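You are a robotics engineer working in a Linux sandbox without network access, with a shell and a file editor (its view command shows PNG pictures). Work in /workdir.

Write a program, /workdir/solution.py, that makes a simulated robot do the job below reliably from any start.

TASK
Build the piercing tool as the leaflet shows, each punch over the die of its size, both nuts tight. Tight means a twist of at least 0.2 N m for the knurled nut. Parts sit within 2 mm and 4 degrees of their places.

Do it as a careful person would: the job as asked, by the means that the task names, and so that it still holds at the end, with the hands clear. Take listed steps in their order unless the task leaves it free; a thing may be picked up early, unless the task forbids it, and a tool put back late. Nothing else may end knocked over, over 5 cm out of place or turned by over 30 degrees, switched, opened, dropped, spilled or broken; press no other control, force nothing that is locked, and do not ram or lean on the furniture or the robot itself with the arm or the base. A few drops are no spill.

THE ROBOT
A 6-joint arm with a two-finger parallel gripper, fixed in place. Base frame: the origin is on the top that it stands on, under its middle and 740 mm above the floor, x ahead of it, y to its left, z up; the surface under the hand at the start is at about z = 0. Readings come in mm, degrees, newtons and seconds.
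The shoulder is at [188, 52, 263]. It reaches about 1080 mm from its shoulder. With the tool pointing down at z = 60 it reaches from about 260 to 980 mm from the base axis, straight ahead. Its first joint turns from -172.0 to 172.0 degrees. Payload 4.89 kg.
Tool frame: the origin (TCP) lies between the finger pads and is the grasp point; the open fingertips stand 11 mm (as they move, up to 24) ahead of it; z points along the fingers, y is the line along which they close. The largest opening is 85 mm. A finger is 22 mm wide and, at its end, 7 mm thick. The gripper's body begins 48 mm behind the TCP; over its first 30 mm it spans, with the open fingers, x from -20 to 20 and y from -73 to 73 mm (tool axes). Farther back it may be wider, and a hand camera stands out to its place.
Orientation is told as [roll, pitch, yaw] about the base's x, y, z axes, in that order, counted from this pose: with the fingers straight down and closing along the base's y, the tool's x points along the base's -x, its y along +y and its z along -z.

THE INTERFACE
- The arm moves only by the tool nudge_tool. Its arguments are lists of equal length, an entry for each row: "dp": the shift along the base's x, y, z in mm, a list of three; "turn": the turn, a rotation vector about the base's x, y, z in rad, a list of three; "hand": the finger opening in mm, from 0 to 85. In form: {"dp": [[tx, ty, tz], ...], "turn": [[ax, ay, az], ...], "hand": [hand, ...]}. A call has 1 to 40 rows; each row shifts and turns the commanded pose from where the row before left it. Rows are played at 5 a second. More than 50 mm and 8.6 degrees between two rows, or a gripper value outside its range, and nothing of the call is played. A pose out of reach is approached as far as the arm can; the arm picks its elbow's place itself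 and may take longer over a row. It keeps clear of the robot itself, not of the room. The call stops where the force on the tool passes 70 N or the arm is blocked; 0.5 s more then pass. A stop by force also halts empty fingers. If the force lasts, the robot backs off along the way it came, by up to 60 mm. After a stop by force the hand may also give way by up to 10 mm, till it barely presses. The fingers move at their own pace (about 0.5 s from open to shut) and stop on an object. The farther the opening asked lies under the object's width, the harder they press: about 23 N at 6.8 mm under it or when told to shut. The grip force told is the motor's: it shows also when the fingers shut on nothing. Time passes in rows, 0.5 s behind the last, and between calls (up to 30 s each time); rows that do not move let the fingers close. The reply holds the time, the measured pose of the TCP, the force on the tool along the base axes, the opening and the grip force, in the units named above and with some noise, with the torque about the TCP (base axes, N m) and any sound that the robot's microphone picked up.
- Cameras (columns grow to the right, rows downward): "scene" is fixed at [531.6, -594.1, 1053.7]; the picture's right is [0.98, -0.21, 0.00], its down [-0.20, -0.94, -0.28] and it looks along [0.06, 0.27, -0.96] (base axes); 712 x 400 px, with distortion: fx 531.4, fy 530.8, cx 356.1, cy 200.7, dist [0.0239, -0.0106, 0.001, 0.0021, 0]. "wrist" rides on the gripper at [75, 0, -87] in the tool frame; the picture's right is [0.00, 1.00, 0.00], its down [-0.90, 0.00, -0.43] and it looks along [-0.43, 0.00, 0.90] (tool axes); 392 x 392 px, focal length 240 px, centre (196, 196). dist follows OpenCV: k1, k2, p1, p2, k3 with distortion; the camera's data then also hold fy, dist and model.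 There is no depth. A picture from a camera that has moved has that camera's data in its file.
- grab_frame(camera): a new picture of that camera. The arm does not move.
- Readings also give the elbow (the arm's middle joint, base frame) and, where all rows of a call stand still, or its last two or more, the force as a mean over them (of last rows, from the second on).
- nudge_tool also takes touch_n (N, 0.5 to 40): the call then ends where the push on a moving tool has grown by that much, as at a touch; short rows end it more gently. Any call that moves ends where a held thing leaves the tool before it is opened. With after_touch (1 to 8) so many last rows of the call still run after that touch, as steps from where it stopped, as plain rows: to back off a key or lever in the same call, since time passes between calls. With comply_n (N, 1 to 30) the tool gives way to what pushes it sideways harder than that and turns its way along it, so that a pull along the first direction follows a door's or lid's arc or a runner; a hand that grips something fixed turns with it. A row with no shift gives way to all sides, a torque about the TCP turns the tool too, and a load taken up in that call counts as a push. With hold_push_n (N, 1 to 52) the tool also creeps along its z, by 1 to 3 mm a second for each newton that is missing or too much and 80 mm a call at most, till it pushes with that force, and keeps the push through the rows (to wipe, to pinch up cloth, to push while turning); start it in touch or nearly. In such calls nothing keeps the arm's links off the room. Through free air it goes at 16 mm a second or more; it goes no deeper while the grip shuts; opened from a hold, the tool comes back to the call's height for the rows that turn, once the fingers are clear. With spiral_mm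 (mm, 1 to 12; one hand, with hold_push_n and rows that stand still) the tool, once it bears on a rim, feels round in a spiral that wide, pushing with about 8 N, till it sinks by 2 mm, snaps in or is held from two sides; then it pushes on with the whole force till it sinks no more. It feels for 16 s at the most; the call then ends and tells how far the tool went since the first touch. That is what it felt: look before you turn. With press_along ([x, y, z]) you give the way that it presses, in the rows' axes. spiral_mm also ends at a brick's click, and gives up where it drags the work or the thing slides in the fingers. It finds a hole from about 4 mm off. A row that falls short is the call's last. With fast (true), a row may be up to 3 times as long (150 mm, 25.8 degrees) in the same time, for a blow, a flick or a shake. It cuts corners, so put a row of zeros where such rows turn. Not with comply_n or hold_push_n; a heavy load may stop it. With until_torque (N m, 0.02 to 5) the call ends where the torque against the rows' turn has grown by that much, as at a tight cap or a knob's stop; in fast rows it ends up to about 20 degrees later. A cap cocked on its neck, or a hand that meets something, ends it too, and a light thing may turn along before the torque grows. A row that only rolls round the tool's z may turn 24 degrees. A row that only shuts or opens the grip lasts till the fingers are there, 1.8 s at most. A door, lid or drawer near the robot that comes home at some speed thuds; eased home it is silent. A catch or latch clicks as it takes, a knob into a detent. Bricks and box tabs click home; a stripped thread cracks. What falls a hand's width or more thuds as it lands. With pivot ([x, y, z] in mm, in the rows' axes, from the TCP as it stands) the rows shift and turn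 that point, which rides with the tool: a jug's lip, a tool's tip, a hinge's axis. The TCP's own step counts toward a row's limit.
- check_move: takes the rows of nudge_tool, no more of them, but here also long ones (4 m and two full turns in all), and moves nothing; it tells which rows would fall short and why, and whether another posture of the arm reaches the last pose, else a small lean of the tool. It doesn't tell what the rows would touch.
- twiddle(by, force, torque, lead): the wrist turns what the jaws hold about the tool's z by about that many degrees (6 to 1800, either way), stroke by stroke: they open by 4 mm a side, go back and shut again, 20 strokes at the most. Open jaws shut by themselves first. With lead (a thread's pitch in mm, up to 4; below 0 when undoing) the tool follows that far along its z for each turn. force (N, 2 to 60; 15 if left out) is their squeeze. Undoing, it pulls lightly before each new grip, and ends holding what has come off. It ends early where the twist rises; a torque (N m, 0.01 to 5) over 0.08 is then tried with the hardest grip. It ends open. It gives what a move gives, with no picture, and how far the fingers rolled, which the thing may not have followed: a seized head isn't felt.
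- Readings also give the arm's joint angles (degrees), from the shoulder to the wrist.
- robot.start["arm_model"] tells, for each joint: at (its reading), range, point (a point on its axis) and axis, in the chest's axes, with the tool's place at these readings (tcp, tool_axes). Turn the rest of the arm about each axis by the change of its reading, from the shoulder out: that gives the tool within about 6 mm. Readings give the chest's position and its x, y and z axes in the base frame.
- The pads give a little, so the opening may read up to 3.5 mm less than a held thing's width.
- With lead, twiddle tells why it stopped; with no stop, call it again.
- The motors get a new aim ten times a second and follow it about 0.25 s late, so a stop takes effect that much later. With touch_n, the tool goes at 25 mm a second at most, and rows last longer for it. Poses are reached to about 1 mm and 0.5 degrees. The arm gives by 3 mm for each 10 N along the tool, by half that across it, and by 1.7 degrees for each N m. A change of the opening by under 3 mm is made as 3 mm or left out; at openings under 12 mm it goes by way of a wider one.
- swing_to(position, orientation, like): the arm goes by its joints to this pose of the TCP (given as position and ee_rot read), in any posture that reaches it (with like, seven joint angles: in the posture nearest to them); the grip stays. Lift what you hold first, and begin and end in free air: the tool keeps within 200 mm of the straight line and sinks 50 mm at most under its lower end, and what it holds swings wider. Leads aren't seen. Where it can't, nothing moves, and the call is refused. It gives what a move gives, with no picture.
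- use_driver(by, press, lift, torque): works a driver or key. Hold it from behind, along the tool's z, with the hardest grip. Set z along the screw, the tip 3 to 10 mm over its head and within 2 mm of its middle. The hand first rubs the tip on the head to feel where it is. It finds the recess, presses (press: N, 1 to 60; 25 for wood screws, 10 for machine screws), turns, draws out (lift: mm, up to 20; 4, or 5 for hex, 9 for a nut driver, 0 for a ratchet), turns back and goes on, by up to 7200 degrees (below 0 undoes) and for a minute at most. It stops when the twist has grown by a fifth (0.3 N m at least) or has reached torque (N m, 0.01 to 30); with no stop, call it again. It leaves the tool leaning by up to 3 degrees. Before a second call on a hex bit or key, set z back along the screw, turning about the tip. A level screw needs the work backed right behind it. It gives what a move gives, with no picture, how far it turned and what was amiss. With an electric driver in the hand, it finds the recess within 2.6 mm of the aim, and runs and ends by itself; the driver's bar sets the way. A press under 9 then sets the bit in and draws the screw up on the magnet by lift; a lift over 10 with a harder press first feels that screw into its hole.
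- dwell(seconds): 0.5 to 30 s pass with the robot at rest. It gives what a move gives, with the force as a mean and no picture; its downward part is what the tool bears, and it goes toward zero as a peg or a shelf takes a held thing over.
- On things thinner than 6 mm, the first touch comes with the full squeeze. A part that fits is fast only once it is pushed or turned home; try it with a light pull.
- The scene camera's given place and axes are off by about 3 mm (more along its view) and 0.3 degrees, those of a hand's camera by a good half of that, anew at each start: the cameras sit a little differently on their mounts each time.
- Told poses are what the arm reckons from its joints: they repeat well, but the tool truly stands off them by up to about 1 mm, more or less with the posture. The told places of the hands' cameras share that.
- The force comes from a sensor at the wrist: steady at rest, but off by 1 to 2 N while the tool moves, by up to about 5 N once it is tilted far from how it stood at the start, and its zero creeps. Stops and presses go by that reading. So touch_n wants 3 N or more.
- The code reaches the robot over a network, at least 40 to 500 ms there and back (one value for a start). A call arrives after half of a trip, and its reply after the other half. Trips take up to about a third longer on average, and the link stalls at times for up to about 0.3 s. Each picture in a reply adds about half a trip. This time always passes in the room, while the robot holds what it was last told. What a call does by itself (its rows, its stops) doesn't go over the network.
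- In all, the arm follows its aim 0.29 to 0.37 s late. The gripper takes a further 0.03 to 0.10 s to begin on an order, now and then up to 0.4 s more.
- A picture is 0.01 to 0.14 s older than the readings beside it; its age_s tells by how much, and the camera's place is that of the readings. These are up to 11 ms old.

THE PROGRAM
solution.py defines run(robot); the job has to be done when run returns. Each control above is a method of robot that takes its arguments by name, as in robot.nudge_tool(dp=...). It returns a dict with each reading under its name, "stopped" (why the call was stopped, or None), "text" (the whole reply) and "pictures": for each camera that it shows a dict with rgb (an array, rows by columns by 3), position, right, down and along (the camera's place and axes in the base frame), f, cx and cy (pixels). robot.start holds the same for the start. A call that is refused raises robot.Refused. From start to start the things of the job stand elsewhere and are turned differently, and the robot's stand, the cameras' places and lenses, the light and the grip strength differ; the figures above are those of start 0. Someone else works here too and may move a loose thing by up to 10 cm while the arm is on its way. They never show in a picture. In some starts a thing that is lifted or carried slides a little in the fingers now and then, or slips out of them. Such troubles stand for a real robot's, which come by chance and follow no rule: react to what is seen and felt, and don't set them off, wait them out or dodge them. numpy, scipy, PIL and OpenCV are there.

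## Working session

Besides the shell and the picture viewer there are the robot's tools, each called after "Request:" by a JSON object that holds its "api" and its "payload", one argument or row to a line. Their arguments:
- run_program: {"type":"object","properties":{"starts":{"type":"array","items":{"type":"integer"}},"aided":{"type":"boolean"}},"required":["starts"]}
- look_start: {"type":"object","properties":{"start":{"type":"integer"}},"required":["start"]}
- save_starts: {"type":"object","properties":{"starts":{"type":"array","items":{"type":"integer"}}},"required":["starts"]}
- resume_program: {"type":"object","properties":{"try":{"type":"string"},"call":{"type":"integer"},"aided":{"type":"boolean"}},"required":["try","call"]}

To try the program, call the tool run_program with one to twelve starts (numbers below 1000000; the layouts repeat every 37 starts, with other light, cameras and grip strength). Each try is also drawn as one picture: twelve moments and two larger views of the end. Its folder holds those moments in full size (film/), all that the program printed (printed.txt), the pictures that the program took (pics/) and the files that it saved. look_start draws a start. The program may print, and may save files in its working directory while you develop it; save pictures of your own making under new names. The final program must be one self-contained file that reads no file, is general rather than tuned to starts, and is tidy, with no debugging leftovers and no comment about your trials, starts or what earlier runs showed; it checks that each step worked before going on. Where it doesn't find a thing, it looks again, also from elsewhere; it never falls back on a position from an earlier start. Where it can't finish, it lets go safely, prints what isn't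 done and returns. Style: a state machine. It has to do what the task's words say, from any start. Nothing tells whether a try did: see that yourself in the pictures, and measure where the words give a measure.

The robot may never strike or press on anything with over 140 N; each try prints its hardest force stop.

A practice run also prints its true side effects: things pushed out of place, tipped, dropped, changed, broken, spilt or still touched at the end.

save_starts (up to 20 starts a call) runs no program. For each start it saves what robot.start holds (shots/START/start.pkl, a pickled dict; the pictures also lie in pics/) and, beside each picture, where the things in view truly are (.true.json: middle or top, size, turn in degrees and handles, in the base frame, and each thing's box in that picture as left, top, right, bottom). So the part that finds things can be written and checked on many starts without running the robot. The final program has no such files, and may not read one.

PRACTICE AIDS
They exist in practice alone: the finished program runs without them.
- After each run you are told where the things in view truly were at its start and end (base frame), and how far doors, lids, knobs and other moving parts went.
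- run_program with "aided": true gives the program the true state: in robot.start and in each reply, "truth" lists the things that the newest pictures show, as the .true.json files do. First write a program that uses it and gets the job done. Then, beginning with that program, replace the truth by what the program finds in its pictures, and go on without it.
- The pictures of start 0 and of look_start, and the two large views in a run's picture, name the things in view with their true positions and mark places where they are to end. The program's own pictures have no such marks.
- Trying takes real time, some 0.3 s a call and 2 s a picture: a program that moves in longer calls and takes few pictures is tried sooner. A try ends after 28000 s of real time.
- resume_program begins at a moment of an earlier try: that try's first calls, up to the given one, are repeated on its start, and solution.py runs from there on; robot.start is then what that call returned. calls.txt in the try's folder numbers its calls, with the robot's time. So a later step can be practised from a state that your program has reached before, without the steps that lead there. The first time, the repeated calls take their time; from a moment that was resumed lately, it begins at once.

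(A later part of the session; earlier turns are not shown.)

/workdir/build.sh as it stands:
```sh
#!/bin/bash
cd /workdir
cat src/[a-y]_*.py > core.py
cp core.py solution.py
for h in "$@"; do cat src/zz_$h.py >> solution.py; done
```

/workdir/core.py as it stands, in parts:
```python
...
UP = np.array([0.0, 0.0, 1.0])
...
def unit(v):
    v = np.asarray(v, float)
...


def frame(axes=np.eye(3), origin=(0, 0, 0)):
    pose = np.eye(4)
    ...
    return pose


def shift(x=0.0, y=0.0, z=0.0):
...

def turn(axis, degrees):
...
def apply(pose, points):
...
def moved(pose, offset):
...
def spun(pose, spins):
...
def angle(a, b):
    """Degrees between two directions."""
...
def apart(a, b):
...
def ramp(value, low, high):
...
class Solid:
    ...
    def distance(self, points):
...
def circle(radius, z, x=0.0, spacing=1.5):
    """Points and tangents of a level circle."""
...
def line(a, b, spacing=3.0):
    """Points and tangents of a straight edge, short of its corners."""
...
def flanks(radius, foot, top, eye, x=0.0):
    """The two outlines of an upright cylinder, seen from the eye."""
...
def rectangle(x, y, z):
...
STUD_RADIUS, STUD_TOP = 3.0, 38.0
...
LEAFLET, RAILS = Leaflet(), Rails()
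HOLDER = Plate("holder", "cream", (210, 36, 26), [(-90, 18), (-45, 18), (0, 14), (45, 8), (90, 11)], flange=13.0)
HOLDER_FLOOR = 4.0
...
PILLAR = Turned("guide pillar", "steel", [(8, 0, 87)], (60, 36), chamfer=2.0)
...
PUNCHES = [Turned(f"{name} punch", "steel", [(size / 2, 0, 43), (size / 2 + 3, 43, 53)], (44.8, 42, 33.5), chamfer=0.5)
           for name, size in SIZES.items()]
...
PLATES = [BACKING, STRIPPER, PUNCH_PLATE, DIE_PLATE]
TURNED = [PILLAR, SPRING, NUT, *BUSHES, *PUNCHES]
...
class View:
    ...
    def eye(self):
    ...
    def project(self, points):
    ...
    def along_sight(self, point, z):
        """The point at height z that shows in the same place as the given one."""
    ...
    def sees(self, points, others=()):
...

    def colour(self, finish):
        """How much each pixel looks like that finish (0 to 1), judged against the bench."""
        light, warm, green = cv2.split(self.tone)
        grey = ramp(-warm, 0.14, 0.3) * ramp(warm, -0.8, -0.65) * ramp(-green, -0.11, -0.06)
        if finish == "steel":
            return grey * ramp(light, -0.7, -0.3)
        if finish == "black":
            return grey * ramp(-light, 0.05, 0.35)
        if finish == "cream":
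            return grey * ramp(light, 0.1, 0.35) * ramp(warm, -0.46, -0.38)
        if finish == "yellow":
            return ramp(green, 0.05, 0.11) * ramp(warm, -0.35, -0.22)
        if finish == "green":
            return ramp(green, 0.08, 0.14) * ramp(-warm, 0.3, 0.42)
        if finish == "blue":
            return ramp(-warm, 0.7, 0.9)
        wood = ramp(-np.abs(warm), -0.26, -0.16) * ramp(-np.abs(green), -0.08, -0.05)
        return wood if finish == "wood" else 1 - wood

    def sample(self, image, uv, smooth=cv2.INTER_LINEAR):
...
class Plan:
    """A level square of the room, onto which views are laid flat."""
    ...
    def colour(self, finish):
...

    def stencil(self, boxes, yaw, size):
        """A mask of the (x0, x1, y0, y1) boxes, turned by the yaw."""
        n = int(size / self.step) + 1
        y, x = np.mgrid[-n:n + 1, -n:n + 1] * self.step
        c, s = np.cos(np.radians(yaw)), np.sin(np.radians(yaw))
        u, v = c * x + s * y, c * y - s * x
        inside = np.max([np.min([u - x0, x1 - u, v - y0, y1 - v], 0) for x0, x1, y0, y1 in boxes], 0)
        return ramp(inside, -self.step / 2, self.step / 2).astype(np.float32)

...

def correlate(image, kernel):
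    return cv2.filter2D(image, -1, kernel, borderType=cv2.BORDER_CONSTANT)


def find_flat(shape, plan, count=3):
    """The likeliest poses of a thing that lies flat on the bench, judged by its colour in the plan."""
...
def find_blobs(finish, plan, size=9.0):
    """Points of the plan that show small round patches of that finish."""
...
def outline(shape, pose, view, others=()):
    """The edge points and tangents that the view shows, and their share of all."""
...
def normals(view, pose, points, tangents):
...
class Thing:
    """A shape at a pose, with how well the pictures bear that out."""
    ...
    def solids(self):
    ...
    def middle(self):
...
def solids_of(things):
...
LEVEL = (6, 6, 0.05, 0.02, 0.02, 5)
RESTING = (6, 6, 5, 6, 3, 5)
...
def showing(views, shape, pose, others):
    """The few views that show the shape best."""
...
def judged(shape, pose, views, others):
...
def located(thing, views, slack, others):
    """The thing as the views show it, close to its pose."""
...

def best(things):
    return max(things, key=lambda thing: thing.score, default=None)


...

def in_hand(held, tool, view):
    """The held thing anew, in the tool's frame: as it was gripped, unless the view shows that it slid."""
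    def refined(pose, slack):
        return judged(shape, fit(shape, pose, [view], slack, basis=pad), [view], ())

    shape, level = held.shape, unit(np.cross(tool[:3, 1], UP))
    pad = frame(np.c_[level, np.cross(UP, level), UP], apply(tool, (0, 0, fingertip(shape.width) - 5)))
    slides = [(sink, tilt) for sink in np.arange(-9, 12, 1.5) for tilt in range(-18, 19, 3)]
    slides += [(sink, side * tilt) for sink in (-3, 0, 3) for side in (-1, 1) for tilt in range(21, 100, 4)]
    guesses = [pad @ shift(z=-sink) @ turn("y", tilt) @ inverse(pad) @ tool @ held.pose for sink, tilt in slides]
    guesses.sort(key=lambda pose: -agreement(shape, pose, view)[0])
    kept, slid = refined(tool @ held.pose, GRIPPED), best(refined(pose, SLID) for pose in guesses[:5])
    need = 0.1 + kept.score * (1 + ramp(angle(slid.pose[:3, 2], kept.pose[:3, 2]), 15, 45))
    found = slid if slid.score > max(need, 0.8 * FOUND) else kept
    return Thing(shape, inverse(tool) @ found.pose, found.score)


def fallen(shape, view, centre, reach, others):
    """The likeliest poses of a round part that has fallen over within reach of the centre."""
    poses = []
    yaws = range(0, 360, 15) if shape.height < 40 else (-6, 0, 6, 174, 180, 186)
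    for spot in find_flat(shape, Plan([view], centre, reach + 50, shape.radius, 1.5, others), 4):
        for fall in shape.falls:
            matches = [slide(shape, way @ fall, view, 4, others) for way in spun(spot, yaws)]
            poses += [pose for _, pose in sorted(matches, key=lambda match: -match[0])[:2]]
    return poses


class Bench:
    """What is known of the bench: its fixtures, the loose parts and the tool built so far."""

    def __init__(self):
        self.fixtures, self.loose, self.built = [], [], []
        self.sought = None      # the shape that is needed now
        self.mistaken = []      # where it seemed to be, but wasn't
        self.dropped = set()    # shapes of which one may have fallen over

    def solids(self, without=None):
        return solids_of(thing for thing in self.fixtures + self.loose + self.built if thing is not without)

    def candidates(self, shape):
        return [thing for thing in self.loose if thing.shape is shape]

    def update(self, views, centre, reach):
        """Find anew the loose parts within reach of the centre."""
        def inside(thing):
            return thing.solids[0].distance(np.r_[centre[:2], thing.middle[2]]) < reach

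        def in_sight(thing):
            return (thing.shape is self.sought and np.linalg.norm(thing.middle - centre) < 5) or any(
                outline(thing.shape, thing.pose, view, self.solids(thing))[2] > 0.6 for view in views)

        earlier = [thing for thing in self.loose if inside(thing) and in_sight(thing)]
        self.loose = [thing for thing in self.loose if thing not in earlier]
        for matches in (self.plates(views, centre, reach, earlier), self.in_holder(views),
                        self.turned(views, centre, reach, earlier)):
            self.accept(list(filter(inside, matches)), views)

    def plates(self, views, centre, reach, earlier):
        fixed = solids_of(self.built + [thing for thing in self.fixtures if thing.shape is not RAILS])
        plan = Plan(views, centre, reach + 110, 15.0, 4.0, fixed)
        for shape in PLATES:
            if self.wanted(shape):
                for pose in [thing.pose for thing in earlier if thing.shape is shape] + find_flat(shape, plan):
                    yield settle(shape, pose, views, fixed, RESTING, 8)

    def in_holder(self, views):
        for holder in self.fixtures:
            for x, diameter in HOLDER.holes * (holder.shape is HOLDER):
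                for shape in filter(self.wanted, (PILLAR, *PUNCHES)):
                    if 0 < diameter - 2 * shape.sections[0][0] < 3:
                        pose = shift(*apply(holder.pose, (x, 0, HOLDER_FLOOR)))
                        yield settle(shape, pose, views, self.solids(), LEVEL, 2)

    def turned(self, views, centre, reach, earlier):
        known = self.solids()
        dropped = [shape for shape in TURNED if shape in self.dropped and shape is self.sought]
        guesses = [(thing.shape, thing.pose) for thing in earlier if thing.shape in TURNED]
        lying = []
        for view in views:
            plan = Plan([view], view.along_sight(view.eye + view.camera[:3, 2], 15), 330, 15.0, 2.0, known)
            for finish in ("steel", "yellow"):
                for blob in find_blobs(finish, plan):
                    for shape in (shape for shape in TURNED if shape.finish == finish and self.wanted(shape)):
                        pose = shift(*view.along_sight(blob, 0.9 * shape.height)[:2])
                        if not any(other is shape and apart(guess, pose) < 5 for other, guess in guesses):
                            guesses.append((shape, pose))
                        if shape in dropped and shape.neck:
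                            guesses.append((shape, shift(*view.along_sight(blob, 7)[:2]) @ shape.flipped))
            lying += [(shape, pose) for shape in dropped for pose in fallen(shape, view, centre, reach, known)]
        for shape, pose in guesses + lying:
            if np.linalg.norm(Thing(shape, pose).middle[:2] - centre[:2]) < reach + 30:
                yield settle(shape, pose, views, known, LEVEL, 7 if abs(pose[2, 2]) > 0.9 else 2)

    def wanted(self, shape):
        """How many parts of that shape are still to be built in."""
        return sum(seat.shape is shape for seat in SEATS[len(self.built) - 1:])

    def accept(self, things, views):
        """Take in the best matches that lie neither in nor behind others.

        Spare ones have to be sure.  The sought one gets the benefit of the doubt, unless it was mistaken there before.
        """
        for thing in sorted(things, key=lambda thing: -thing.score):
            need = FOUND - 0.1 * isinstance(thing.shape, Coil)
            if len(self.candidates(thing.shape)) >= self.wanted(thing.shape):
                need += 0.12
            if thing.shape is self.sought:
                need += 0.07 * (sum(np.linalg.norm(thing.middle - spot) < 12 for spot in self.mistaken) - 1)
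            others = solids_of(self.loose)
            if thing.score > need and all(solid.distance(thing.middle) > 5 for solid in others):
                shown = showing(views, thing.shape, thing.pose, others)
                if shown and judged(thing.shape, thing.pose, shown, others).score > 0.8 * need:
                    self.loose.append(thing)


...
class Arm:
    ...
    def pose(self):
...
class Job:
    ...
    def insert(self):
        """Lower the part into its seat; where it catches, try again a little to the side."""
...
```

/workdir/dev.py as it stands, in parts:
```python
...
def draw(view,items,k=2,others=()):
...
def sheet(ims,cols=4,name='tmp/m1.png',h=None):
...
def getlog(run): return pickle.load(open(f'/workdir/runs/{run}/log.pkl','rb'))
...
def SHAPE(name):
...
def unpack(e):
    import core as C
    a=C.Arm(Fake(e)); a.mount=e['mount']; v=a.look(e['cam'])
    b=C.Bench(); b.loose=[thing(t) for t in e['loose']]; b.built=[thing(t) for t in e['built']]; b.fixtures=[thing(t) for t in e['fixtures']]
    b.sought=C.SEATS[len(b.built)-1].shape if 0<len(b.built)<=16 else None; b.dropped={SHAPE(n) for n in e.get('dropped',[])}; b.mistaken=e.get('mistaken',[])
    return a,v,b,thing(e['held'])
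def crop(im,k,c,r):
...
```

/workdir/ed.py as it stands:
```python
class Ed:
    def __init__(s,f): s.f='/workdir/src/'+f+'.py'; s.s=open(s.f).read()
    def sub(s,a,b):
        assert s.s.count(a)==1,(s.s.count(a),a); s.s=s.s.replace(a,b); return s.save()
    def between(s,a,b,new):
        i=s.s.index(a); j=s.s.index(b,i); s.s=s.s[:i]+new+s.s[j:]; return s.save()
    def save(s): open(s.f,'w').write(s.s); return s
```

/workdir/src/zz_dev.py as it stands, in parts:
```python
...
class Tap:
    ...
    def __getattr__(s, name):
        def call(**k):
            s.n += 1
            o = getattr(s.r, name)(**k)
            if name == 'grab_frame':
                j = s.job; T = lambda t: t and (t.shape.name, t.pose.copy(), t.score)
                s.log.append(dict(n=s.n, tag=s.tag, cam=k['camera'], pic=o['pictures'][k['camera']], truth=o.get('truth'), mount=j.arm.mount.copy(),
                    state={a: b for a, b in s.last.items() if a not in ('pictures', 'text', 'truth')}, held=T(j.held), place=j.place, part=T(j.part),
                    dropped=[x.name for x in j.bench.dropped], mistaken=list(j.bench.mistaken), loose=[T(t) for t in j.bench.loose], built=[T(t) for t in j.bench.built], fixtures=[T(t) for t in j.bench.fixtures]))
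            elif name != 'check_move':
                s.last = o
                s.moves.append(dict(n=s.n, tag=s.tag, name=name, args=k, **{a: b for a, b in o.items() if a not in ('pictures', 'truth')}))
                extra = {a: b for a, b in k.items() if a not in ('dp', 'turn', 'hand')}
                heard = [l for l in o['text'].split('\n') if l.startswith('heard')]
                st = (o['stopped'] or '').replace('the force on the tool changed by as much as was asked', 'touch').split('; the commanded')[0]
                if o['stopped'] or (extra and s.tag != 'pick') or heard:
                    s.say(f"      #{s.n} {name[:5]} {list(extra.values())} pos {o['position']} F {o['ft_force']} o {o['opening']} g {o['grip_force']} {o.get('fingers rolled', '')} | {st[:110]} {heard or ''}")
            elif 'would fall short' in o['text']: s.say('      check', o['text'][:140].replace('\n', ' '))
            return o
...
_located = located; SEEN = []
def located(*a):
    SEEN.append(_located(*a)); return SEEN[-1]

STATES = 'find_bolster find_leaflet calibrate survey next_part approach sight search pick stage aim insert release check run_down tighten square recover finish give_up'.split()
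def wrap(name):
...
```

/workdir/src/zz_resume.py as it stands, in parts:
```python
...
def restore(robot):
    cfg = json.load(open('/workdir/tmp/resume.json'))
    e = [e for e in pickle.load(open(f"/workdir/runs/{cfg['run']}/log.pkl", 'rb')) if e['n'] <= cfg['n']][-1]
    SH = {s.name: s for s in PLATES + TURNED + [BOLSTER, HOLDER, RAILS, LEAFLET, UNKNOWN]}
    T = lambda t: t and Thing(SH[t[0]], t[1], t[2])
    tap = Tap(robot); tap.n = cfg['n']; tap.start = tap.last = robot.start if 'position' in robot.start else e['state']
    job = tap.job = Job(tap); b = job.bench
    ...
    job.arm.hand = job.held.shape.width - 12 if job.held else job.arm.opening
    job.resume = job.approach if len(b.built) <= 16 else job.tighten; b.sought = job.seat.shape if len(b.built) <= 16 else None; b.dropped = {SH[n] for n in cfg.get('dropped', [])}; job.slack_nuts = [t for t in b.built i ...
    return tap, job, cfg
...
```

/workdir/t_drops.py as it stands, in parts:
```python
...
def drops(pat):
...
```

View /workdir/tmp/m1.png

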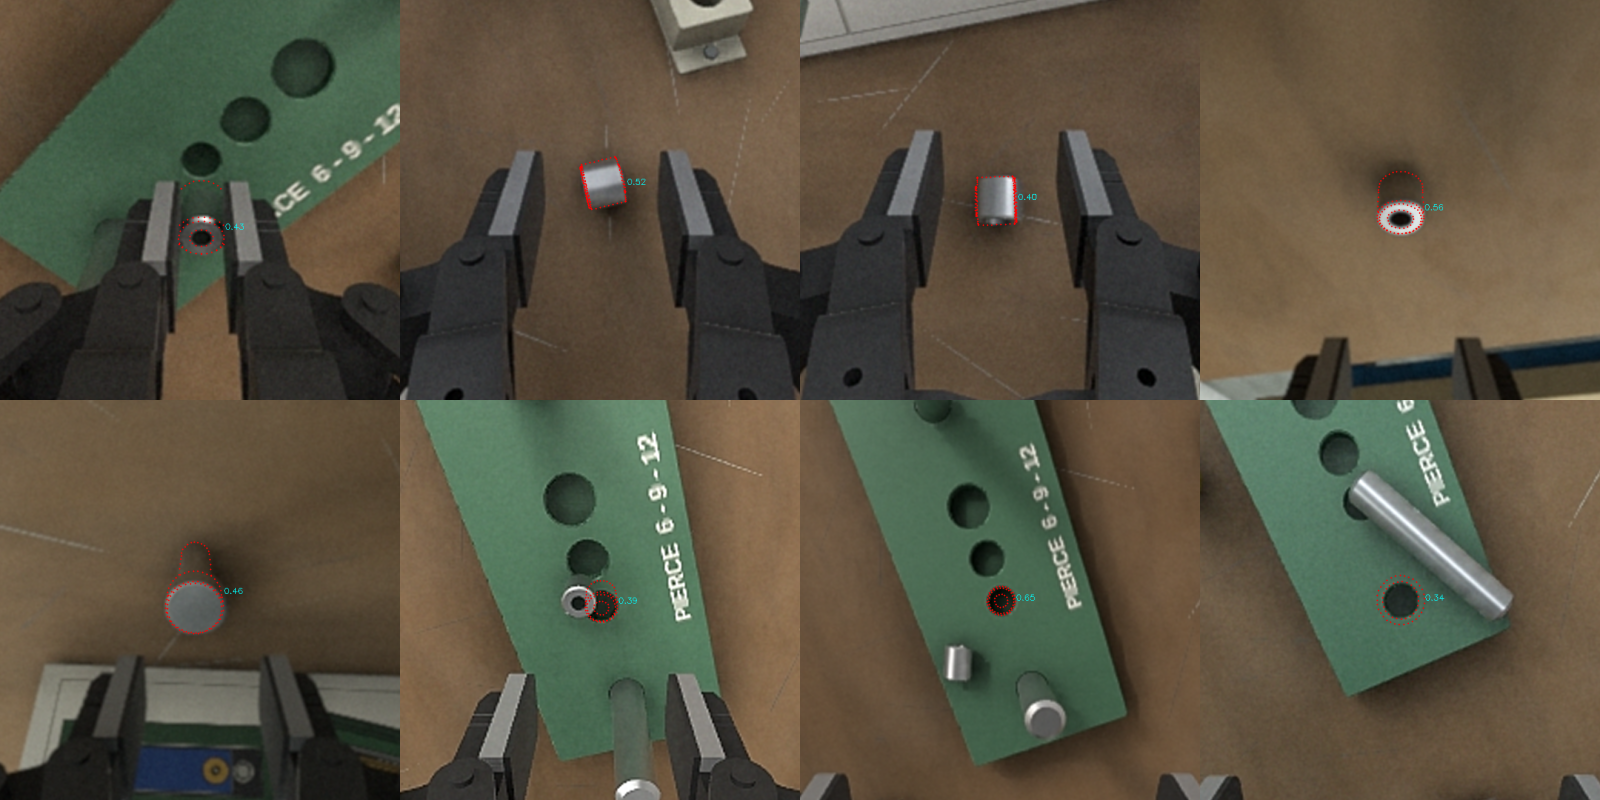

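```bash
cd /workdir; cat > tmp/v9.py <<'E'
import sys; sys.path.insert(0,'/workdir')
from dev import *; import core as C
from t_drops import drops
ims=[]
for run,n0 in (('022_start11',225),('022_start23',305),('022_start35',193),('022_start12',78),('022_start50',316),('022_start32',94),('022_start23',161),('022_start17',208)):
    for r,m,name,e,later,t,ok in drops(run):
        if m['n']==n0:
            c=np.array(t['centre'],float); best=None
            for x in [x for x in getlog(run) if x['n']>n0 and x['tag']=='search'][:8]:
                a,v,b,h=unpack(x); d=np.linalg.norm(v.project(c)-(196,140))
                if best is None or d<best[0]: best=(d,v,x['n'])
            print(run,best[2],name,t['tilt']); v=best[1]
            ims.append(cv2.resize(crop(draw(v,[],3),3,v.project(c),75 if 'plate' not in name else 130),(400,400),interpolation=cv2.INTER_AREA))
sheet(ims,4)
E
python3 tmp/v9.py
```

```text
022_start11 258 die spring 0
022_start23 338 die spring 0
022_start35 201 die spring 0Traceback (most recent call last):
  File "/workdir/tmp/v9.py", line 12, in <module>
    print(run,best[2],name,t['tilt']); v=best[1]
              ~~~~^^^
TypeError: 'NoneType' object is not subscriptable
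```

View /workdir/tmp/m1.png

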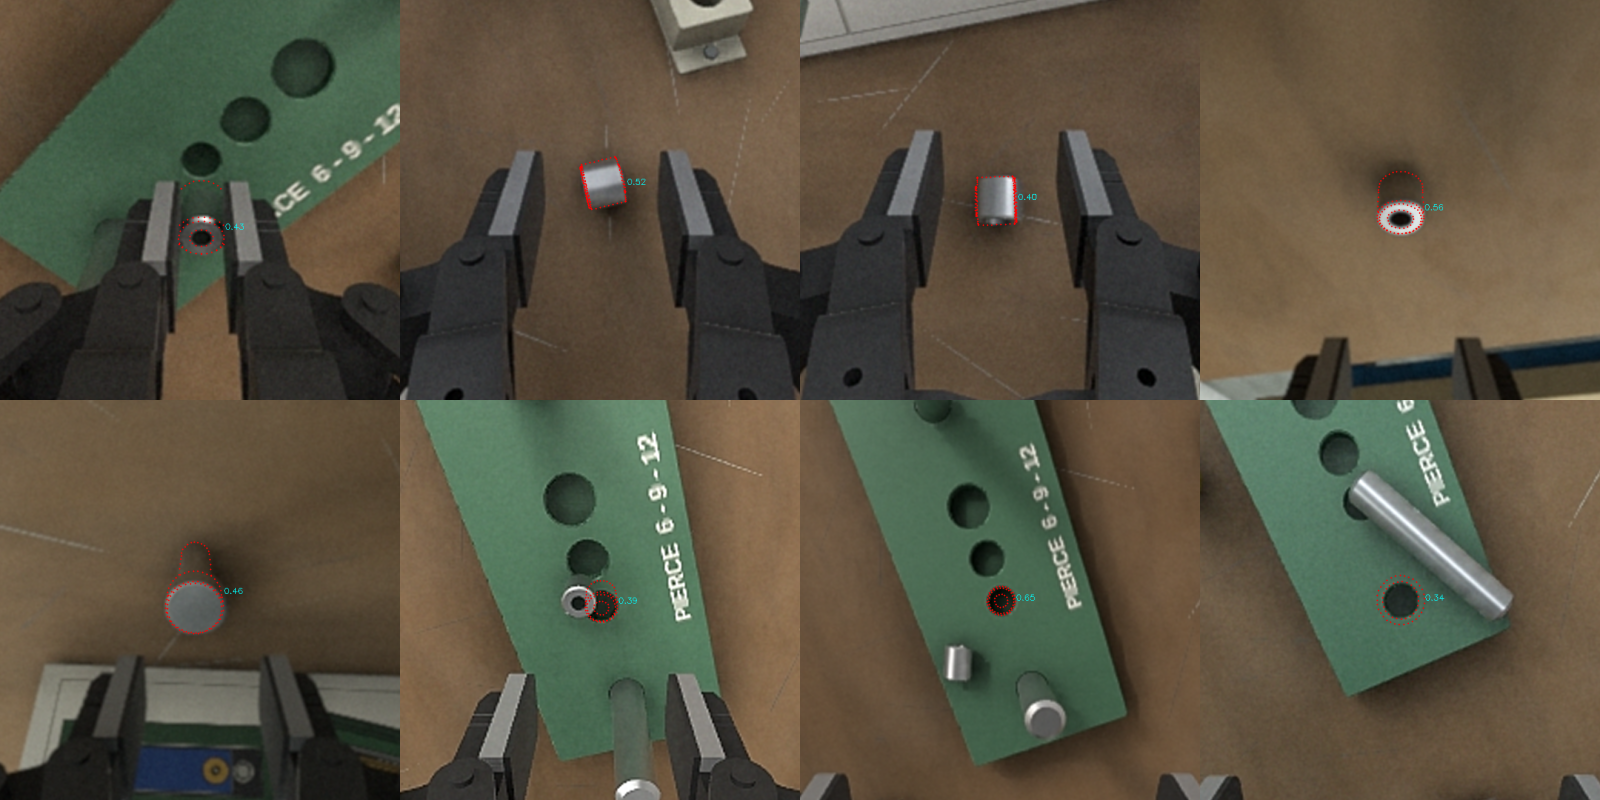

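```bash
cd /workdir; sed -i "s/x\['tag'\]=='search'\]\[:8\]/x['tag'] in ('search','check')][:10]/" tmp/v9.py; python3 tmp/v9.py
```

```text
022_start11 258 die spring 0
022_start23 338 die spring 0
022_start35 201 die spring 0
022_start12 87 guide pillar 90
022_start50 327 punch plate 125
022_start32 105 guide pillar 90
022_start23 192 medium die bush 90
022_start17 216 stripper plate 0
```

View /workdir/tmp/m1.png

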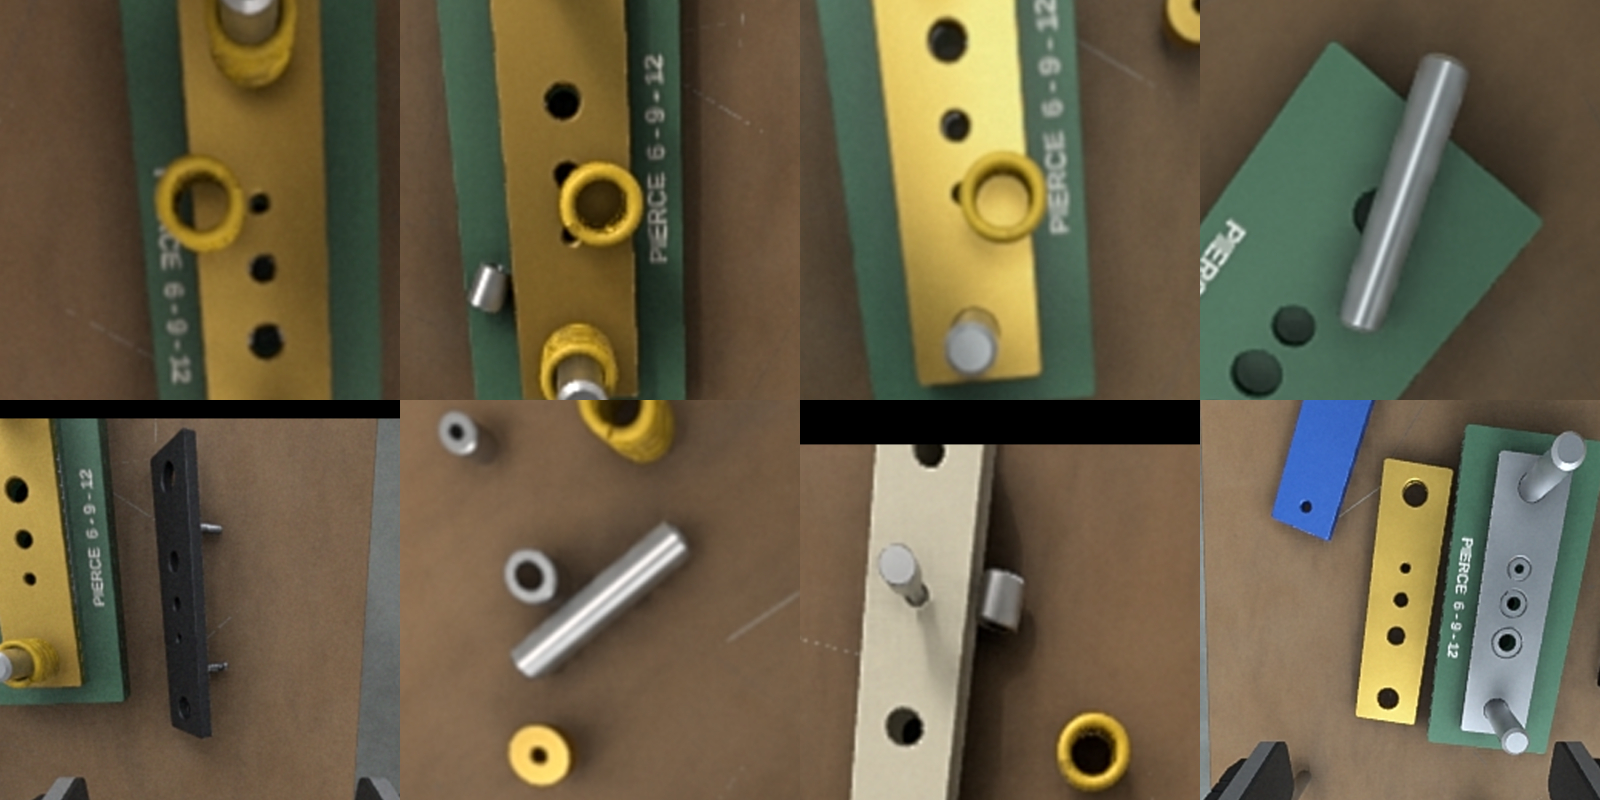

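```bash
cd /workdir; python3 - <<'E'
from ed import Ed
e=Ed('a_head')
e.sub('''            curves += [circle(self.bore, 0), circle(self.bore, self.height)]
        return curves
''','''            curves += [circle(self.bore, 0), circle(self.bore, self.height)]
        return curves

    def crown(self, up):
        """Curves on the surface that faces up, where the finish shows best."""
        if abs(up[2]) > 0.7:
            radius, z = (self.radius, self.height) if up[2] > 0 else (self.sections[0][0], 0.0)
            return [circle((radius + self.bore) / 2, z)]
        ways = [apply(turn("z", spin), unit(up * (1, 1, 0))) for spin in range(-40, 41, 20)]
        return [line(radius * way + foot * UP, radius * way + top * UP, 2.0)
                for radius, foot, top in self.sections for way in ways]
''')
e.sub('''            curves += flanks(STUD_RADIUS, self.height, STUD_TOP, eye, at)
        return curves
''','''            curves += flanks(STUD_RADIUS, self.height, STUD_TOP, eye, at)
        return curves

    def crown(self, up):
        x, y = self.length / 2 - 4, self.width / 2 - 4
        return rectangle((-x, x), (-y, y), self.height)
''')
e=Ed('b_vision')
e.sub('''def fit(shape, pose, views, slack''','''def likeness(shape, pose, view, others=()):
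    """How much the upper side shows the shape's finish (0 to 1), and a grain along its curves (-1 to 1)."""
    points, tangents = (np.vstack(part) for part in zip(*shape.crown(pose[2, :3])))
    seen = view.sees(apply(pose, points), others)
    if seen.sum() < 4:
        return 0.0, 0.0
    uv, normal = normals(view, pose, points[seen], tangents[seen])
    return float(view.sample(view.colour(shape.finish), uv).mean()), float(grain(view, uv[None], normal)[0])


def fit(shape, pose, views, slack''')
e.between('''    gx, gy = view.sample(view.gx, xy), view.sample(view.gy, xy)
    nx, ny = normal[:, :1]''','''def edge_equations''','''    merit = grain(view, xy, normal)
    return float(merit.max()), moved(pose, shifts[merit.argmax()])


''')
e.sub('''def slide(shape, pose''','''def grain(view, rows, normal):
    """For each row of pixels: how much the picture changes along the normals rather than across them."""
    gx, gy = view.sample(view.gx, rows), view.sample(view.gy, rows)
    nx, ny = normal[:, :1].astype(np.float32), normal[:, 1:].astype(np.float32)
    across, along = ((gx * nx + gy * ny) ** 2).sum(2), ((gy * nx - gx * ny) ** 2).sum(2)
    return ((across - along) / (across + along + (2 * view.faint) ** 2)).mean(1)


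def slide(shape, pose''')
E
./build.sh dev; cat > t_fill.py <<'E'
from dev import *; import core as C, sys, collections
np.set_printoptions(precision=2,suppress=True,linewidth=200)
S=collections.defaultdict(list)
for d in sorted(glob.glob('runs/018*')+glob.glob('runs/022*')):
    L=getlog(d[5:]); k=0
    for i,e in enumerate(L):
        if e['cam']!='wrist' or not e['truth'] or not e['built']: continue
        if e['tag']=='search':
            k+=1
            if k>6: continue
        if e['tag'] not in('check','sight','search','survey'): continue
        if e['tag']=='survey':
            nx=[x for x in L[i:] if x['loose']]
            if not nx or i%2: continue
            e={**e,'loose':nx[0]['loose'],'fixtures':nx[0]['fixtures']}
        a,v,b,h=unpack(e)
        if e['tag']=='check':
            things=[C.located(C.Thing(b.sought,e['place']),[v],C.SEATED,b.solids())]
        else: things=[t for t in b.loose if v.sees(t.middle[None])[0] and (e['tag']!='sight' or t.shape is b.sought)]
        for t in things:
            hh=C.STUD_TOP if t.shape is C.PUNCH_PLATE else t.shape.height
            ok=any(x['name']==t.shape.name and np.linalg.norm(C.apply(t.pose,(0,0,hh/2))-x['centre'])<3 for x in e['truth'])
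            if not ok and e['tag']!='check': continue
            others=b.solids(t)
            if C.outline(t.shape,t.pose,v,others)[2]<0.6 and e['tag']!='check': continue
            f,g=C.likeness(t.shape,t.pose,v,others)
            nm=t.shape.name.split()[-1] if isinstance(t.shape,C.Turned) else t.shape.name
            S[nm,'check' if e['tag']=='check' else 'loose',ok,abs(t.pose[2,2])>0.7].append((f,g,t.score,d[9:]+':'+str(e['n'])))
for k in sorted(S):
    A=np.array([x[:3] for x in S[k]]); low=sorted(S[k])[:2]
    print(k,len(A),'fill',np.percentile(A[:,0],[0,2,10,50,100]),'grain' if not k[3] else 'score',np.percentile(A[:,1 if not k[3] else 2],[0,10,50,100]),[x[3] for x in low])
E
time python3 t_fill.py
```

```text
('backing plate', 'check', True, np.True_) 9 fill [1. 1. 1. 1. 1.] score [0.68 0.71 0.82 0.87] ['start1:311', 'start3:306']
('backing plate', 'loose', True, np.True_) 55 fill [1. 1. 1. 1. 1.] score [0.66 0.7  0.84 0.95] ['start3:293', 'start10:307']
('bush', 'check', False, np.True_) 7 fill [0.   0.   0.   0.   0.28] score [0.28 0.29 0.45 0.65] ['start50:160', 'start50:163']
('bush', 'check', True, np.True_) 42 fill [1. 1. 1. 1. 1.] score [0.63 0.65 0.71 0.84] ['start9:159', 'start0:121']
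('bush', 'loose', True, np.False_) 10 fill [0.99 1.   1.   1.   1.  ] grain [-0.37 -0.35  0.45  0.52] ['start17:124', 'start50:187']
('bush', 'loose', True, np.True_) 204 fill [0.51 0.99 1.   1.   1.  ] score [0.42 0.53 0.68 0.78] ['start50:56', 'start50:64']
('die plate', 'check', True, np.True_) 16 fill [1. 1. 1. 1. 1.] score [0.79 0.79 0.84 0.93] ['start24:451', 'start1:183']
('die plate', 'loose', True, np.True_) 43 fill [1. 1. 1. 1. 1.] score [0.69 0.7  0.77 0.89] ['start0:162', 'start24:438']
('nut', 'check', True, np.True_) 17 fill [1. 1. 1. 1. 1.] score [0.61 0.66 0.71 0.92] ['start8:336', 'start4:404']
('nut', 'loose', True, np.False_) 1 fill [0.73 0.73 0.73 0.73 0.73] grain [0.66 0.66 0.66 0.66] ['start1:379']
('nut', 'loose', True, np.True_) 182 fill [0. 1. 1. 1. 1.] score [0.42 0.6  0.77 0.95] ['start1:52', 'start1:327']
('pillar', 'check', False, np.True_) 4 fill [0.   0.   0.   0.32 0.75] score [0.11 0.12 0.15 0.34] ['start16:87', 'start16:90']
('pillar', 'check', True, np.True_) 39 fill [1. 1. 1. 1. 1.] score [0.57 0.61 0.68 0.77] ['start50:103', 'start36:106']
('pillar', 'loose', True, np.False_) 5 fill [0.92 0.93 0.95 0.99 1.  ] grain [0.43 0.45 0.57 0.77] ['start26:101', 'start36:93']
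('pillar', 'loose', True, np.True_) 135 fill [1. 1. 1. 1. 1.] score [0.42 0.52 0.59 0.9 ] ['start12:446', 'start24:74']
('punch', 'check', True, np.True_) 30 fill [1. 1. 1. 1. 1.] score [0.56 0.59 0.72 0.85] ['start8:289', 'start24:531']
('punch', 'loose', True, np.True_) 197 fill [1. 1. 1. 1. 1.] score [0.48 0.53 0.64 0.9 ] ['start3:259', 'start3:243']
('punch plate', 'check', True, np.True_) 10 fill [0.57 0.57 0.59 0.81 1.  ] score [0.66 0.74 0.77 0.83] ['start24:515', 'start8:241']
('punch plate', 'loose', True, np.True_) 46 fill [0.43 0.51 0.56 0.96 1.  ] score [0.6  0.67 0.75 0.87] ['start1:234', 'start8:28']
('spring', 'check', False, np.True_) 6 fill [0.75 0.78 0.87 1.   1.  ] score [0.07 0.07 0.08 0.23] ['start23:311', 'start0:228']
('spring', 'check', True, np.True_) 26 fill [0.83 0.91 1.   1.   1.  ] score [0.34 0.51 0.59 0.71] ['start6:230', 'start2:207']
('spring', 'loose', True, np.False_) 1 fill [0.87 0.87 0.87 0.87 0.87] grain [0.24 0.24 0.24 0.24] ['start0:312']
('spring', 'loose', True, np.True_) 143 fill [0.95 0.99 1.   1.   1.  ] score [0.61 0.68 0.75 0.95] ['start1:52', 'start50:179']
('stripper plate', 'check', True, np.True_) 15 fill [0.87 0.91 1.   1.   1.  ] score [0.74 0.77 0.81 0.95] ['start1:199', 'start0:191']
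('stripper plate', 'loose', True, np.True_) 48 fill [0.98 0.98 1.   1.   1.  ] score [0.59 0.66 0.78 0.91] ['start1:186', 'start0:178']
real	0m13.487s
user	0m13.179s
sys	0m0.440s
```

```bash
cd /workdir; python3 - <<'E'
from ed import Ed
e=Ed('b_vision')
e.between('''    def colour(self, finish):
        total = sum(''','''    def stencil(''','''    def laid(self, image_of):
        total = sum(view.sample(image_of(view), uv) * weight for view, uv, weight in self.layers)
        return (total / (self.seen + 1e-4)).astype(np.float32)

    def colour(self, finish):
        return self.laid(lambda view: view.colour(finish))

''')
e.sub('''def correlate(image, kernel):''','''class TopPlan(Plan):
    """The plan just over a plate, where a part stands out by edges that are not those of the things known."""

    def __init__(self, view, plate, z, things):
        higher = [solid for thing in things if thing.ceiling > plate.ceiling + 2 for solid in thing.solids]
        super().__init__([view], plate.middle, plate.shape.length / 2 + 50, z, 1.5, higher)
        known = np.zeros(view.rgb.shape[:2], np.uint8)
        for thing in things:
            for u, v in view.project(apply(thing.pose, outline(thing.shape, thing.pose, view)[0])):
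                cv2.circle(known, (round(u), round(v)), 3, 1, -1)
        edges = ramp(np.sqrt((view.gx ** 2 + view.gy ** 2).sum(2)), 1.5 * view.faint, 3 * view.faint) * (1 - known)
        self.busy = cv2.morphologyEx(self.laid(lambda _: edges), cv2.MORPH_CLOSE, np.ones((7, 7)))

    def colour(self, finish):
        return 1 - self.busy if finish == "wood" else self.busy * super().colour(finish)


def correlate(image, kernel):''')

e=Ed('c_bench')
e.between('''def located(''','''def best(things)''','''def borne_out(thing, views, others):
    """The thing, marked down where its colour or, if it lies, the grain of its surface is wrong."""
    if isinstance(thing.shape, (Turned, Plate)):
        finish, lengthwise = max(likeness(thing.shape, thing.pose, view, others) for view in views)
        thing.score *= ramp(finish, 0.1, 0.45)
        if abs(thing.pose[2, 2]) < 0.3:
            thing.score *= ramp(-lengthwise if isinstance(thing.shape, Coil) else lengthwise, -0.6, 0.1)
    return thing


def located(thing, views, slack, others):
    """The thing as the views show it, close to its pose."""
    pose = fit(thing.shape, thing.pose, views, slack, others)
    return borne_out(judged(thing.shape, pose, views, others), views, others)


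def settle(shape, pose, views, others, slack, reach):
    """The thing that fits the views best within reach of that pose, either way round."""
    views = showing(views, shape, pose, others)
    if not views:
        return Thing(shape, pose)
    ways = spun(pose, (0, 180) if isinstance(shape, Plate) else (0,))
    ways = [slide(shape, way, views[0], reach, others)[1] for way in ways]
    if isinstance(shape, Turned):
        basis = shift(*Thing(shape, ways[0]).middle)
        ways = [fit(shape, ways[0], views, slack, others, basis, (2.5, 2, 1.5))]
    else:
        ways = [fit(shape, way, views, slack, others, reaches=(5, 4, 3, 2, 1.5)) for way in ways]
    return borne_out(best(judged(shape, way, views, others) for way in ways), views, others)


''')
e.sub('''def in_hand(held, tool, view):
    """The held thing anew, in the tool's frame: as it was gripped, unless the view shows that it slid."""''',
'''def in_hand(held, tool, view, pushed):
    """The held thing anew, in the tool's frame: as it was gripped, unless the view shows that it slid.

    Unless it was pushed, it can only have slid down.
    """''')
e.sub("for sink in np.arange(-9, 12, 1.5) for tilt","for sink in np.arange(-9 if pushed else -1.5, 12, 1.5) for tilt")
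e.between('''def fallen(''','''class Bench''','''def fallen(shape, view, plan_at, level, others):
    """The likeliest poses of a round part that has come to rest anyhow on that level."""
    blobs = find_blobs(shape.finish, plan_at(level + min(shape.height, 25)))
    poses = [moved(way, view.along_sight(blob, level + share * shape.height) * (1, 1, 0) + level * UP)
             for blob in blobs for way, share in ((np.eye(4), 0.9), (shape.flipped, 0.4))[:2 if shape.neck else 1]]
    yaws = range(0, 360, 15) if shape.height < 40 else (-6, 0, 6, 174, 180, 186)
    for spot in find_flat(shape, plan_at(level + shape.radius), 4):
        for fall in shape.falls:
            matches = [slide(shape, way @ fall, view, 4, others) for way in spun(spot, yaws)]
            matches = [borne_out(Thing(shape, pose, merit), [view], others) for merit, pose in matches]
            poses += [thing.pose for thing in sorted(matches, key=lambda thing: -thing.score)[:2]]
    return poses


def propped(shape, pose, view, others):
    """The likeliest poses of a plate that shows about there, but leans on something."""
    leans = [turn("x", roll) for roll in (-28, -14, 14, 28)] + [turn("y", pitch) for pitch in (-16, -8, 8, 16)]
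    matches = []
    for way in (pose @ spin @ lean for spin in spun(np.eye(4), (0, 180)) for lean in leans):
        middle = view.along_sight(pose[:3, 3], way[2, 3] - Thing(shape, way).floor)
        matches.append(slide(shape, frame(way[:3, :3], middle), view, 8, others))
    return [way for _, way in sorted(matches, key=lambda match: -match[0])[:2]]


''')
e.between('''class Bench:''','''    def wanted(self, shape):''','''class Bench:
    """What is known of the bench: its fixtures, the loose parts and the tool built so far."""

    def __init__(self):
        self.fixtures, self.loose, self.built = [], [], []
        self.sought = None      # the shape that is needed now
        self.mistaken = []      # where it seemed to be, but could not be had

    @property
    def things(self):
        return self.fixtures + self.loose + self.built

    def solids(self, without=None):
        return solids_of(thing for thing in self.things if thing is not without)

    def candidates(self, shape):
        return [thing for thing in self.loose if thing.shape is shape]

    def doubts(self, thing):
        return sum(np.linalg.norm(thing.middle - spot) < 12 for spot in self.mistaken)

    def update(self, views, centre, reach, astray=False):
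        """Find anew the loose parts within reach of the centre; if astray, the sought one may lie anyhow."""
        def inside(thing):
            return thing.solids[0].distance(np.r_[centre[:2], thing.middle[2]]) < reach

        def in_sight(thing):
            share = max(outline(thing.shape, thing.pose, view, self.solids(thing))[2] for view in views)
            return share > (0.3 if thing.shape is self.sought and np.linalg.norm(thing.middle - centre) < 5 else 0.6)

        earlier = [thing for thing in self.loose if inside(thing) and in_sight(thing)]
        self.loose = [thing for thing in self.loose if thing not in earlier]
        for matches in (self.plates(views, centre, reach, earlier, astray), self.in_holder(views),
                        self.turned(views, centre, reach, earlier, astray)):
            self.accept(list(filter(inside, matches)), views)

    def plates(self, views, centre, reach, earlier, astray):
        fixed = solids_of(self.built + [thing for thing in self.fixtures if thing.shape is not RAILS])
        plan = Plan(views, centre, reach + 110, 15.0, 4.0, fixed)
        for shape in filter(self.wanted, PLATES):
            poses = find_flat(shape, plan)
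            if astray and shape is self.sought:
                poses += [way for pose in poses for way in propped(shape, pose, views[0], fixed)]
            for pose in [thing.pose for thing in earlier if thing.shape is shape] + poses:
                yield settle(shape, pose, views, fixed, RESTING, 8)

    def in_holder(self, views):
        for holder in self.fixtures:
            for x, diameter in HOLDER.holes * (holder.shape is HOLDER):
                for shape in filter(self.wanted, (PILLAR, *PUNCHES)):
                    if 0 < diameter - 2 * shape.sections[0][0] < 3:
                        pose = shift(*apply(holder.pose, (x, 0, HOLDER_FLOOR)))
                        yield settle(shape, pose, views, self.solids(), LEVEL, 2)

    def turned(self, views, centre, reach, earlier, astray):
        known = self.solids()
        guesses = [(thing.shape, thing.pose) for thing in earlier if thing.shape in TURNED]
        for view in views:
            plan = Plan([view], view.along_sight(view.eye + view.camera[:3, 2], 15), 330, 15.0, 2.0, known)
            for finish in ("steel", "yellow"):
                for blob in find_blobs(finish, plan):
                    for shape in (shape for shape in TURNED if shape.finish == finish and self.wanted(shape)):
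                        pose = shift(*view.along_sight(blob, 0.9 * shape.height)[:2])
                        if not any(other is shape and apart(guess, pose) < 5 for other, guess in guesses):
                            guesses.append((shape, pose))
        if astray and self.sought in TURNED:
            guesses += [(self.sought, pose) for pose in self.strays(views[0], centre, reach)]
        for shape, pose in guesses:
            if np.linalg.norm(Thing(shape, pose).middle[:2] - centre[:2]) < reach + 30:
                yield settle(shape, pose, views, known, LEVEL, 7 if abs(pose[2, 2]) > 0.9 else 2)

    def strays(self, view, centre, reach):
        """Poses in which the sought round part may lie on the bench, or on top of a plate."""
        shape, known = self.sought, self.solids()
        poses = fallen(shape, view, lambda z: Plan([view], centre, reach + 50, z, 1.5, known), 0, known)
        for plate in (thing for thing in self.things if isinstance(thing.shape, Plate)):
            level, body = apply(plate.pose, plate.shape.height * UP)[2], plate.solids[0]
            if body.distance(np.r_[centre[:2], level]) < reach:
                for pose in fallen(shape, view, lambda z: TopPlan(view, plate, z, self.things), level, known):
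                    if body.distance(np.r_[Thing(shape, pose).middle[:2], level]) < 8:
                        poses.append(pose)
        return poses

''')
e.sub("need += 0.07 * (sum(np.linalg.norm(thing.middle - spot) < 12 for spot in self.mistaken) - 1)","need += 0.07 * (self.doubts(thing) - 1)")
e.sub("            if thing.score > need and all(solid.distance(thing.middle) > 5 for solid in others):","            if thing.score > need and all(solid.distance(thing.middle) > 4 for solid in others + fixed):")
e.sub('''        for thing in sorted(things, key=lambda thing: -thing.score):
            need''','''        fixed = solids_of(self.built)
        for thing in sorted(things, key=lambda thing: -thing.score):
            need''')
e.sub('''        higher =''','''        higher =''') if False else None
b=Ed('b_vision')
b.sub("        higher = [solid for thing in things if thing.ceiling > plate.ceiling + 2 for solid in thing.solids]\n",
      "        higher = [solid for thing in things for solid in thing.solids if solid.pose[2, 3] > plate.middle[2] + 6]\n")
E
python3 - <<'E'
import sys; sys.path.insert(0,'/workdir')
import re
s=open('/workdir/dev.py').read()
s=s.replace("; b.dropped={SHAPE(n) for n in e.get('dropped',[])}","")
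open('/workdir/dev.py','w').write(s)
s=open('/workdir/src/zz_dev.py').read()
s=s.replace("dropped=[x.name for x in j.bench.dropped], ","").replace("sight search pick","sight search drag pick")
open('/workdir/src/zz_dev.py','w').write(s)
s=open('/workdir/src/zz_resume.py').read()
s=s.replace(" b.dropped = {SH[n] for n in cfg.get('dropped', [])};","")
open('/workdir/src/zz_resume.py','w').write(s)
E
cd /workdir; ./build.sh dev; cat > t_stray.py <<'E'
# for every picture after a drop that shows the dropped part: is it found?
from dev import *; import core as C, sys, time
from t_drops import drops
np.set_printoptions(precision=0,suppress=True,linewidth=200)
ims=[]
for pat in sys.argv[1:]:
  for run,m,name,e0,later,_,ok in drops(pat):
    out=[]; first=None
    start={tuple(t['centre']) for x in getlog(run) if x['n']<m['n'] for t in x['truth'] or [] if t['name']==name}
    for e in [x for x in getlog(run) if x['n']>m['n'] and x['tag'] in('search','check','sight')][:14]:
        T=[t for t in e['truth'] or [] if t['name']==name and all(np.linalg.norm(np.subtract(t['centre'],s))>2.5 for s in start)]
        if not T or len(out)>=4: continue
        t=T[0]; c=np.array(t['centre'],float)
        if first is None: first=t
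        if np.linalg.norm(c-first['centre'])>3: break
        a,v,b,h=unpack(e); sh=SHAPE(name); b.built=b.built[:len(e0['built'])]; b.sought=sh; b.mistaken=[]
        uv=v.project(c)
        if not v.sees(c[None])[0] or (np.abs(uv-196)>170).any(): continue
        b.loose=[x for x in b.loose if x.shape is not sh or np.linalg.norm(x.middle-c)>30]
        old=list(b.loose); t0=time.time(); b.update([v],c*(1,1,0)+(30,20,0),140,True)
        hh=C.STUD_TOP if sh is C.PUNCH_PLATE else sh.height
        err=lambda x: np.linalg.norm(C.apply(x.pose,(0,0,hh/2))-c)
        cs=[x for x in b.candidates(sh) if x not in old and not any(np.linalg.norm(x.middle-q['centre'])<4 for q in e['truth'] if q['name']==name and q is not t)]
        s=' '.join(f"{x.score:.2f}e{err(x):.0f}t{C.angle(x.pose[:3,2],C.UP):.0f}" for x in cs) or '--'
        good=any(err(x)<5 for x in cs)
        out.append(f"[{e['n']} {s}{'' if good else ' !'} {time.time()-t0:.0f}s]")
        if not good: ims.append(cv2.resize(crop(draw(v,[(x.shape,x.pose) for x in cs],3),3,uv,60 if 'plate' not in name else 130),(260,260),interpolation=cv2.INTER_AREA))
    if first: print(run[:3],run[9:],name.split()[-1],'z',first['centre'][2],'t',first['tilt'],*out,flush=True)
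if ims: sheet(ims[:24],6)
E
python3 t_stray.py 022 018 015
```

```text
022 11 pillar z 48.0 t 0 [116 -- ! 1s] [132 -- ! 1s] [148 -- ! 1s] [168 0.43e110t90 ! 1s]
022 11 bush z 9.0 t 180 [151 0.61e1t0 1s]
022 11 spring z 56.0 t 0 [231 0.65e2t0 1s] [234 0.58e2t0 1s]
022 12 pillar z 30.0 t 90 [84 0.45e1t90 2s] [87 0.42e0t90 1s] [130 0.74e1t90 1s] [181 0.84e1t90 1s]
022 15 bush z 31.0 t 0 [116 0.68e1t0 1s]
022 15 bush z 31.0 t 0 [209 0.72e1t0 1s] [212 0.72e0t0 1s]
022 16 pillar z 30.0 t 90 [87 0.55e2t90 1s] [90 0.55e1t90 1s]
022 16 bush z 9.0 t 180 [125 0.66e1t0 1s] [128 0.44e1t0 1s]
022 17 bush z 7.0 t 90 [116 0.51e0t90 1s] [119 0.58e0t90 1s] [124 0.54e1t90 1s]
022 17 plate z 5.0 t 0 [216 0.95e1t0 1s] [221 0.93e1t1 1s] [226 0.91e1t0 1s] [231 0.97e1t1 1s]
022 23 pillar z 48.0 t 0 [118 -- ! 1s] [121 0.61e7t0 ! 1s] [132 -- ! 1s]
022 23 bush z 29.0 t 90 [132 0.57e1t90 1s] [135 0.38e1t90 1s]
022 23 bush z 8.0 t 90 [175 0.59e2t90 1s] [192 0.42e2t90 1s] [208 0.39e1t90 1s] [211 -- ! 1s]
022 23 spring z 56.0 t 0 [311 0.25e3t0 1s] [314 0.58e1t0 1s] [332 0.84e1t0 1s] [335 0.57e1t0 1s]
022 24 bush z -731.0 t 0 [119 -- ! 1s] [122 -- ! 1s] [125 -- ! 0s] [128 -- ! 0s]
022 24 bush z 9.0 t 0 [346 -- ! 1s] [349 0.60e1t0 1s] [352 0.62e1t0 1s] [355 -- ! 1s]
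022 24 plate z 94.0 t 0 [595 -- ! 0s] [611 -- ! 0s] [627 -- ! 0s]
022 24 nut z 9.0 t 180 [611 0.69e3t0 3s] [627 0.55e0t180 1s] [630 0.71e1t180 0.37e116t49 4s] [635 0.69e1t180 3s]
022 26 pillar z 8.0 t 90 [98 0.54e1t90 2s] [101 0.45e0t90 2s]
022 26 plate z 90.0 t 0 [284 -- ! 0s] [300 -- ! 0s] [316 -- ! 0s] [332 -- ! 0s]
022 26 nut z 114.0 t 0 [380 -- ! 1s] [396 -- ! 1s]
022 32 pillar z 8.0 t 90 [102 0.67e0t90 1s] [105 0.37e1t90 1s] [110 0.82e1t90 1s] [119 0.46e0t90 1s]
022 35 spring z 56.0 t 0 [201 0.62e1t0 2s] [217 0.57e0t0 1s] [220 0.70e1t0 1s] [223 -- ! 1s]
022 36 pillar z 8.0 t 90 [90 0.39e1t90 2s] [93 0.53e1t90 2s] [109 0.42e1t90 2s]
022 36 pillar z 8.0 t 90 [122 0.42e1t90 2s] [125 0.47e1t90 1s]
022 50 pillar z 8.0 t 90 [87 0.44e2t90 1s] [103 0.52e0t90 1s]
022 50 bush z 9.0 t 180 [160 0.69e1t0 1s] [163 0.71e1t0 1s] [179 0.73e1t0 1s]
022 50 bush z 10.0 t 90 [179 0.43e1t90 1s] [182 0.52e1t90 1s] [187 0.38e1t90 1s] [192 0.57e1t90 1s]
022 50 spring z 56.0 t 0 [292 -- ! 1s]
022 50 plate z 13.0 t 125 [324 0.42e14t31 ! 1s] [327 -- ! 1s] [330 -- ! 0s] [333 0.65e27t45 ! 1s]
018 0 spring z 13.0 t 90 [228 0.54e1t90 2s] [231 0.51e1t90 2s] [236 0.52e1t90 2s] [239 0.42e2t90 3s]
018 1 nut z 9.0 t 180 [324 0.78e1t0 2s] [327 0.47e1t180 2s] [332 0.72e0t180 2s]
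018 10 spring z 56.0 t 0 [222 -- ! 1s] [254 -- ! 1s] [270 -- ! 1s] [304 -- ! 1s]
018 2 spring z 56.0 t 0 [236 -- ! 1s] [252 -- ! 1s] [268 -- ! 1s] [271 -- ! 1s]
018 4 pillar z 48.0 t 0 [131 -- ! 1s] [163 -- ! 1s] [182 -- ! 1s] [201 -- ! 1s]
018 4 pillar z 48.0 t 0 [131 -- ! 1s] [163 -- ! 1s] [182 -- ! 1s] [201 -- ! 1s]
018 4 plate z 5.0 t 0 [232 0.91e1t0 1s] [235 0.82e0t1 1s]
018 4 punch z 63.0 t 0 [357 -- ! 2s] [373 -- ! 1s] [404 -- ! 1s] [430 -- ! 1s]
015 0 punch z 6.0 t 86 [250 0.41e0t86 1s] [253 0.39e1t86 2s] [258 0.37e1t86 1s] [261 0.45e1t86 1s]
015 4 punch z 63.0 t 1 [248 -- ! 1s] [263 -- ! 1s] [278 0.47e50t0 ! 1s] [293 0.53e64t0 ! 1s]
015 6 plate z 15.0 t 0 [159 0.68e1t2 1s] [162 0.70e1t1 1s]
015 6 nut z 9.0 t 180 [326 0.66e5t49 0.54e36t0 ! 4s] [329 0.75e5t0 ! 4s] [349 0.64e8t0 0.48e36t0 ! 3s] [352 -- ! 1s]
```

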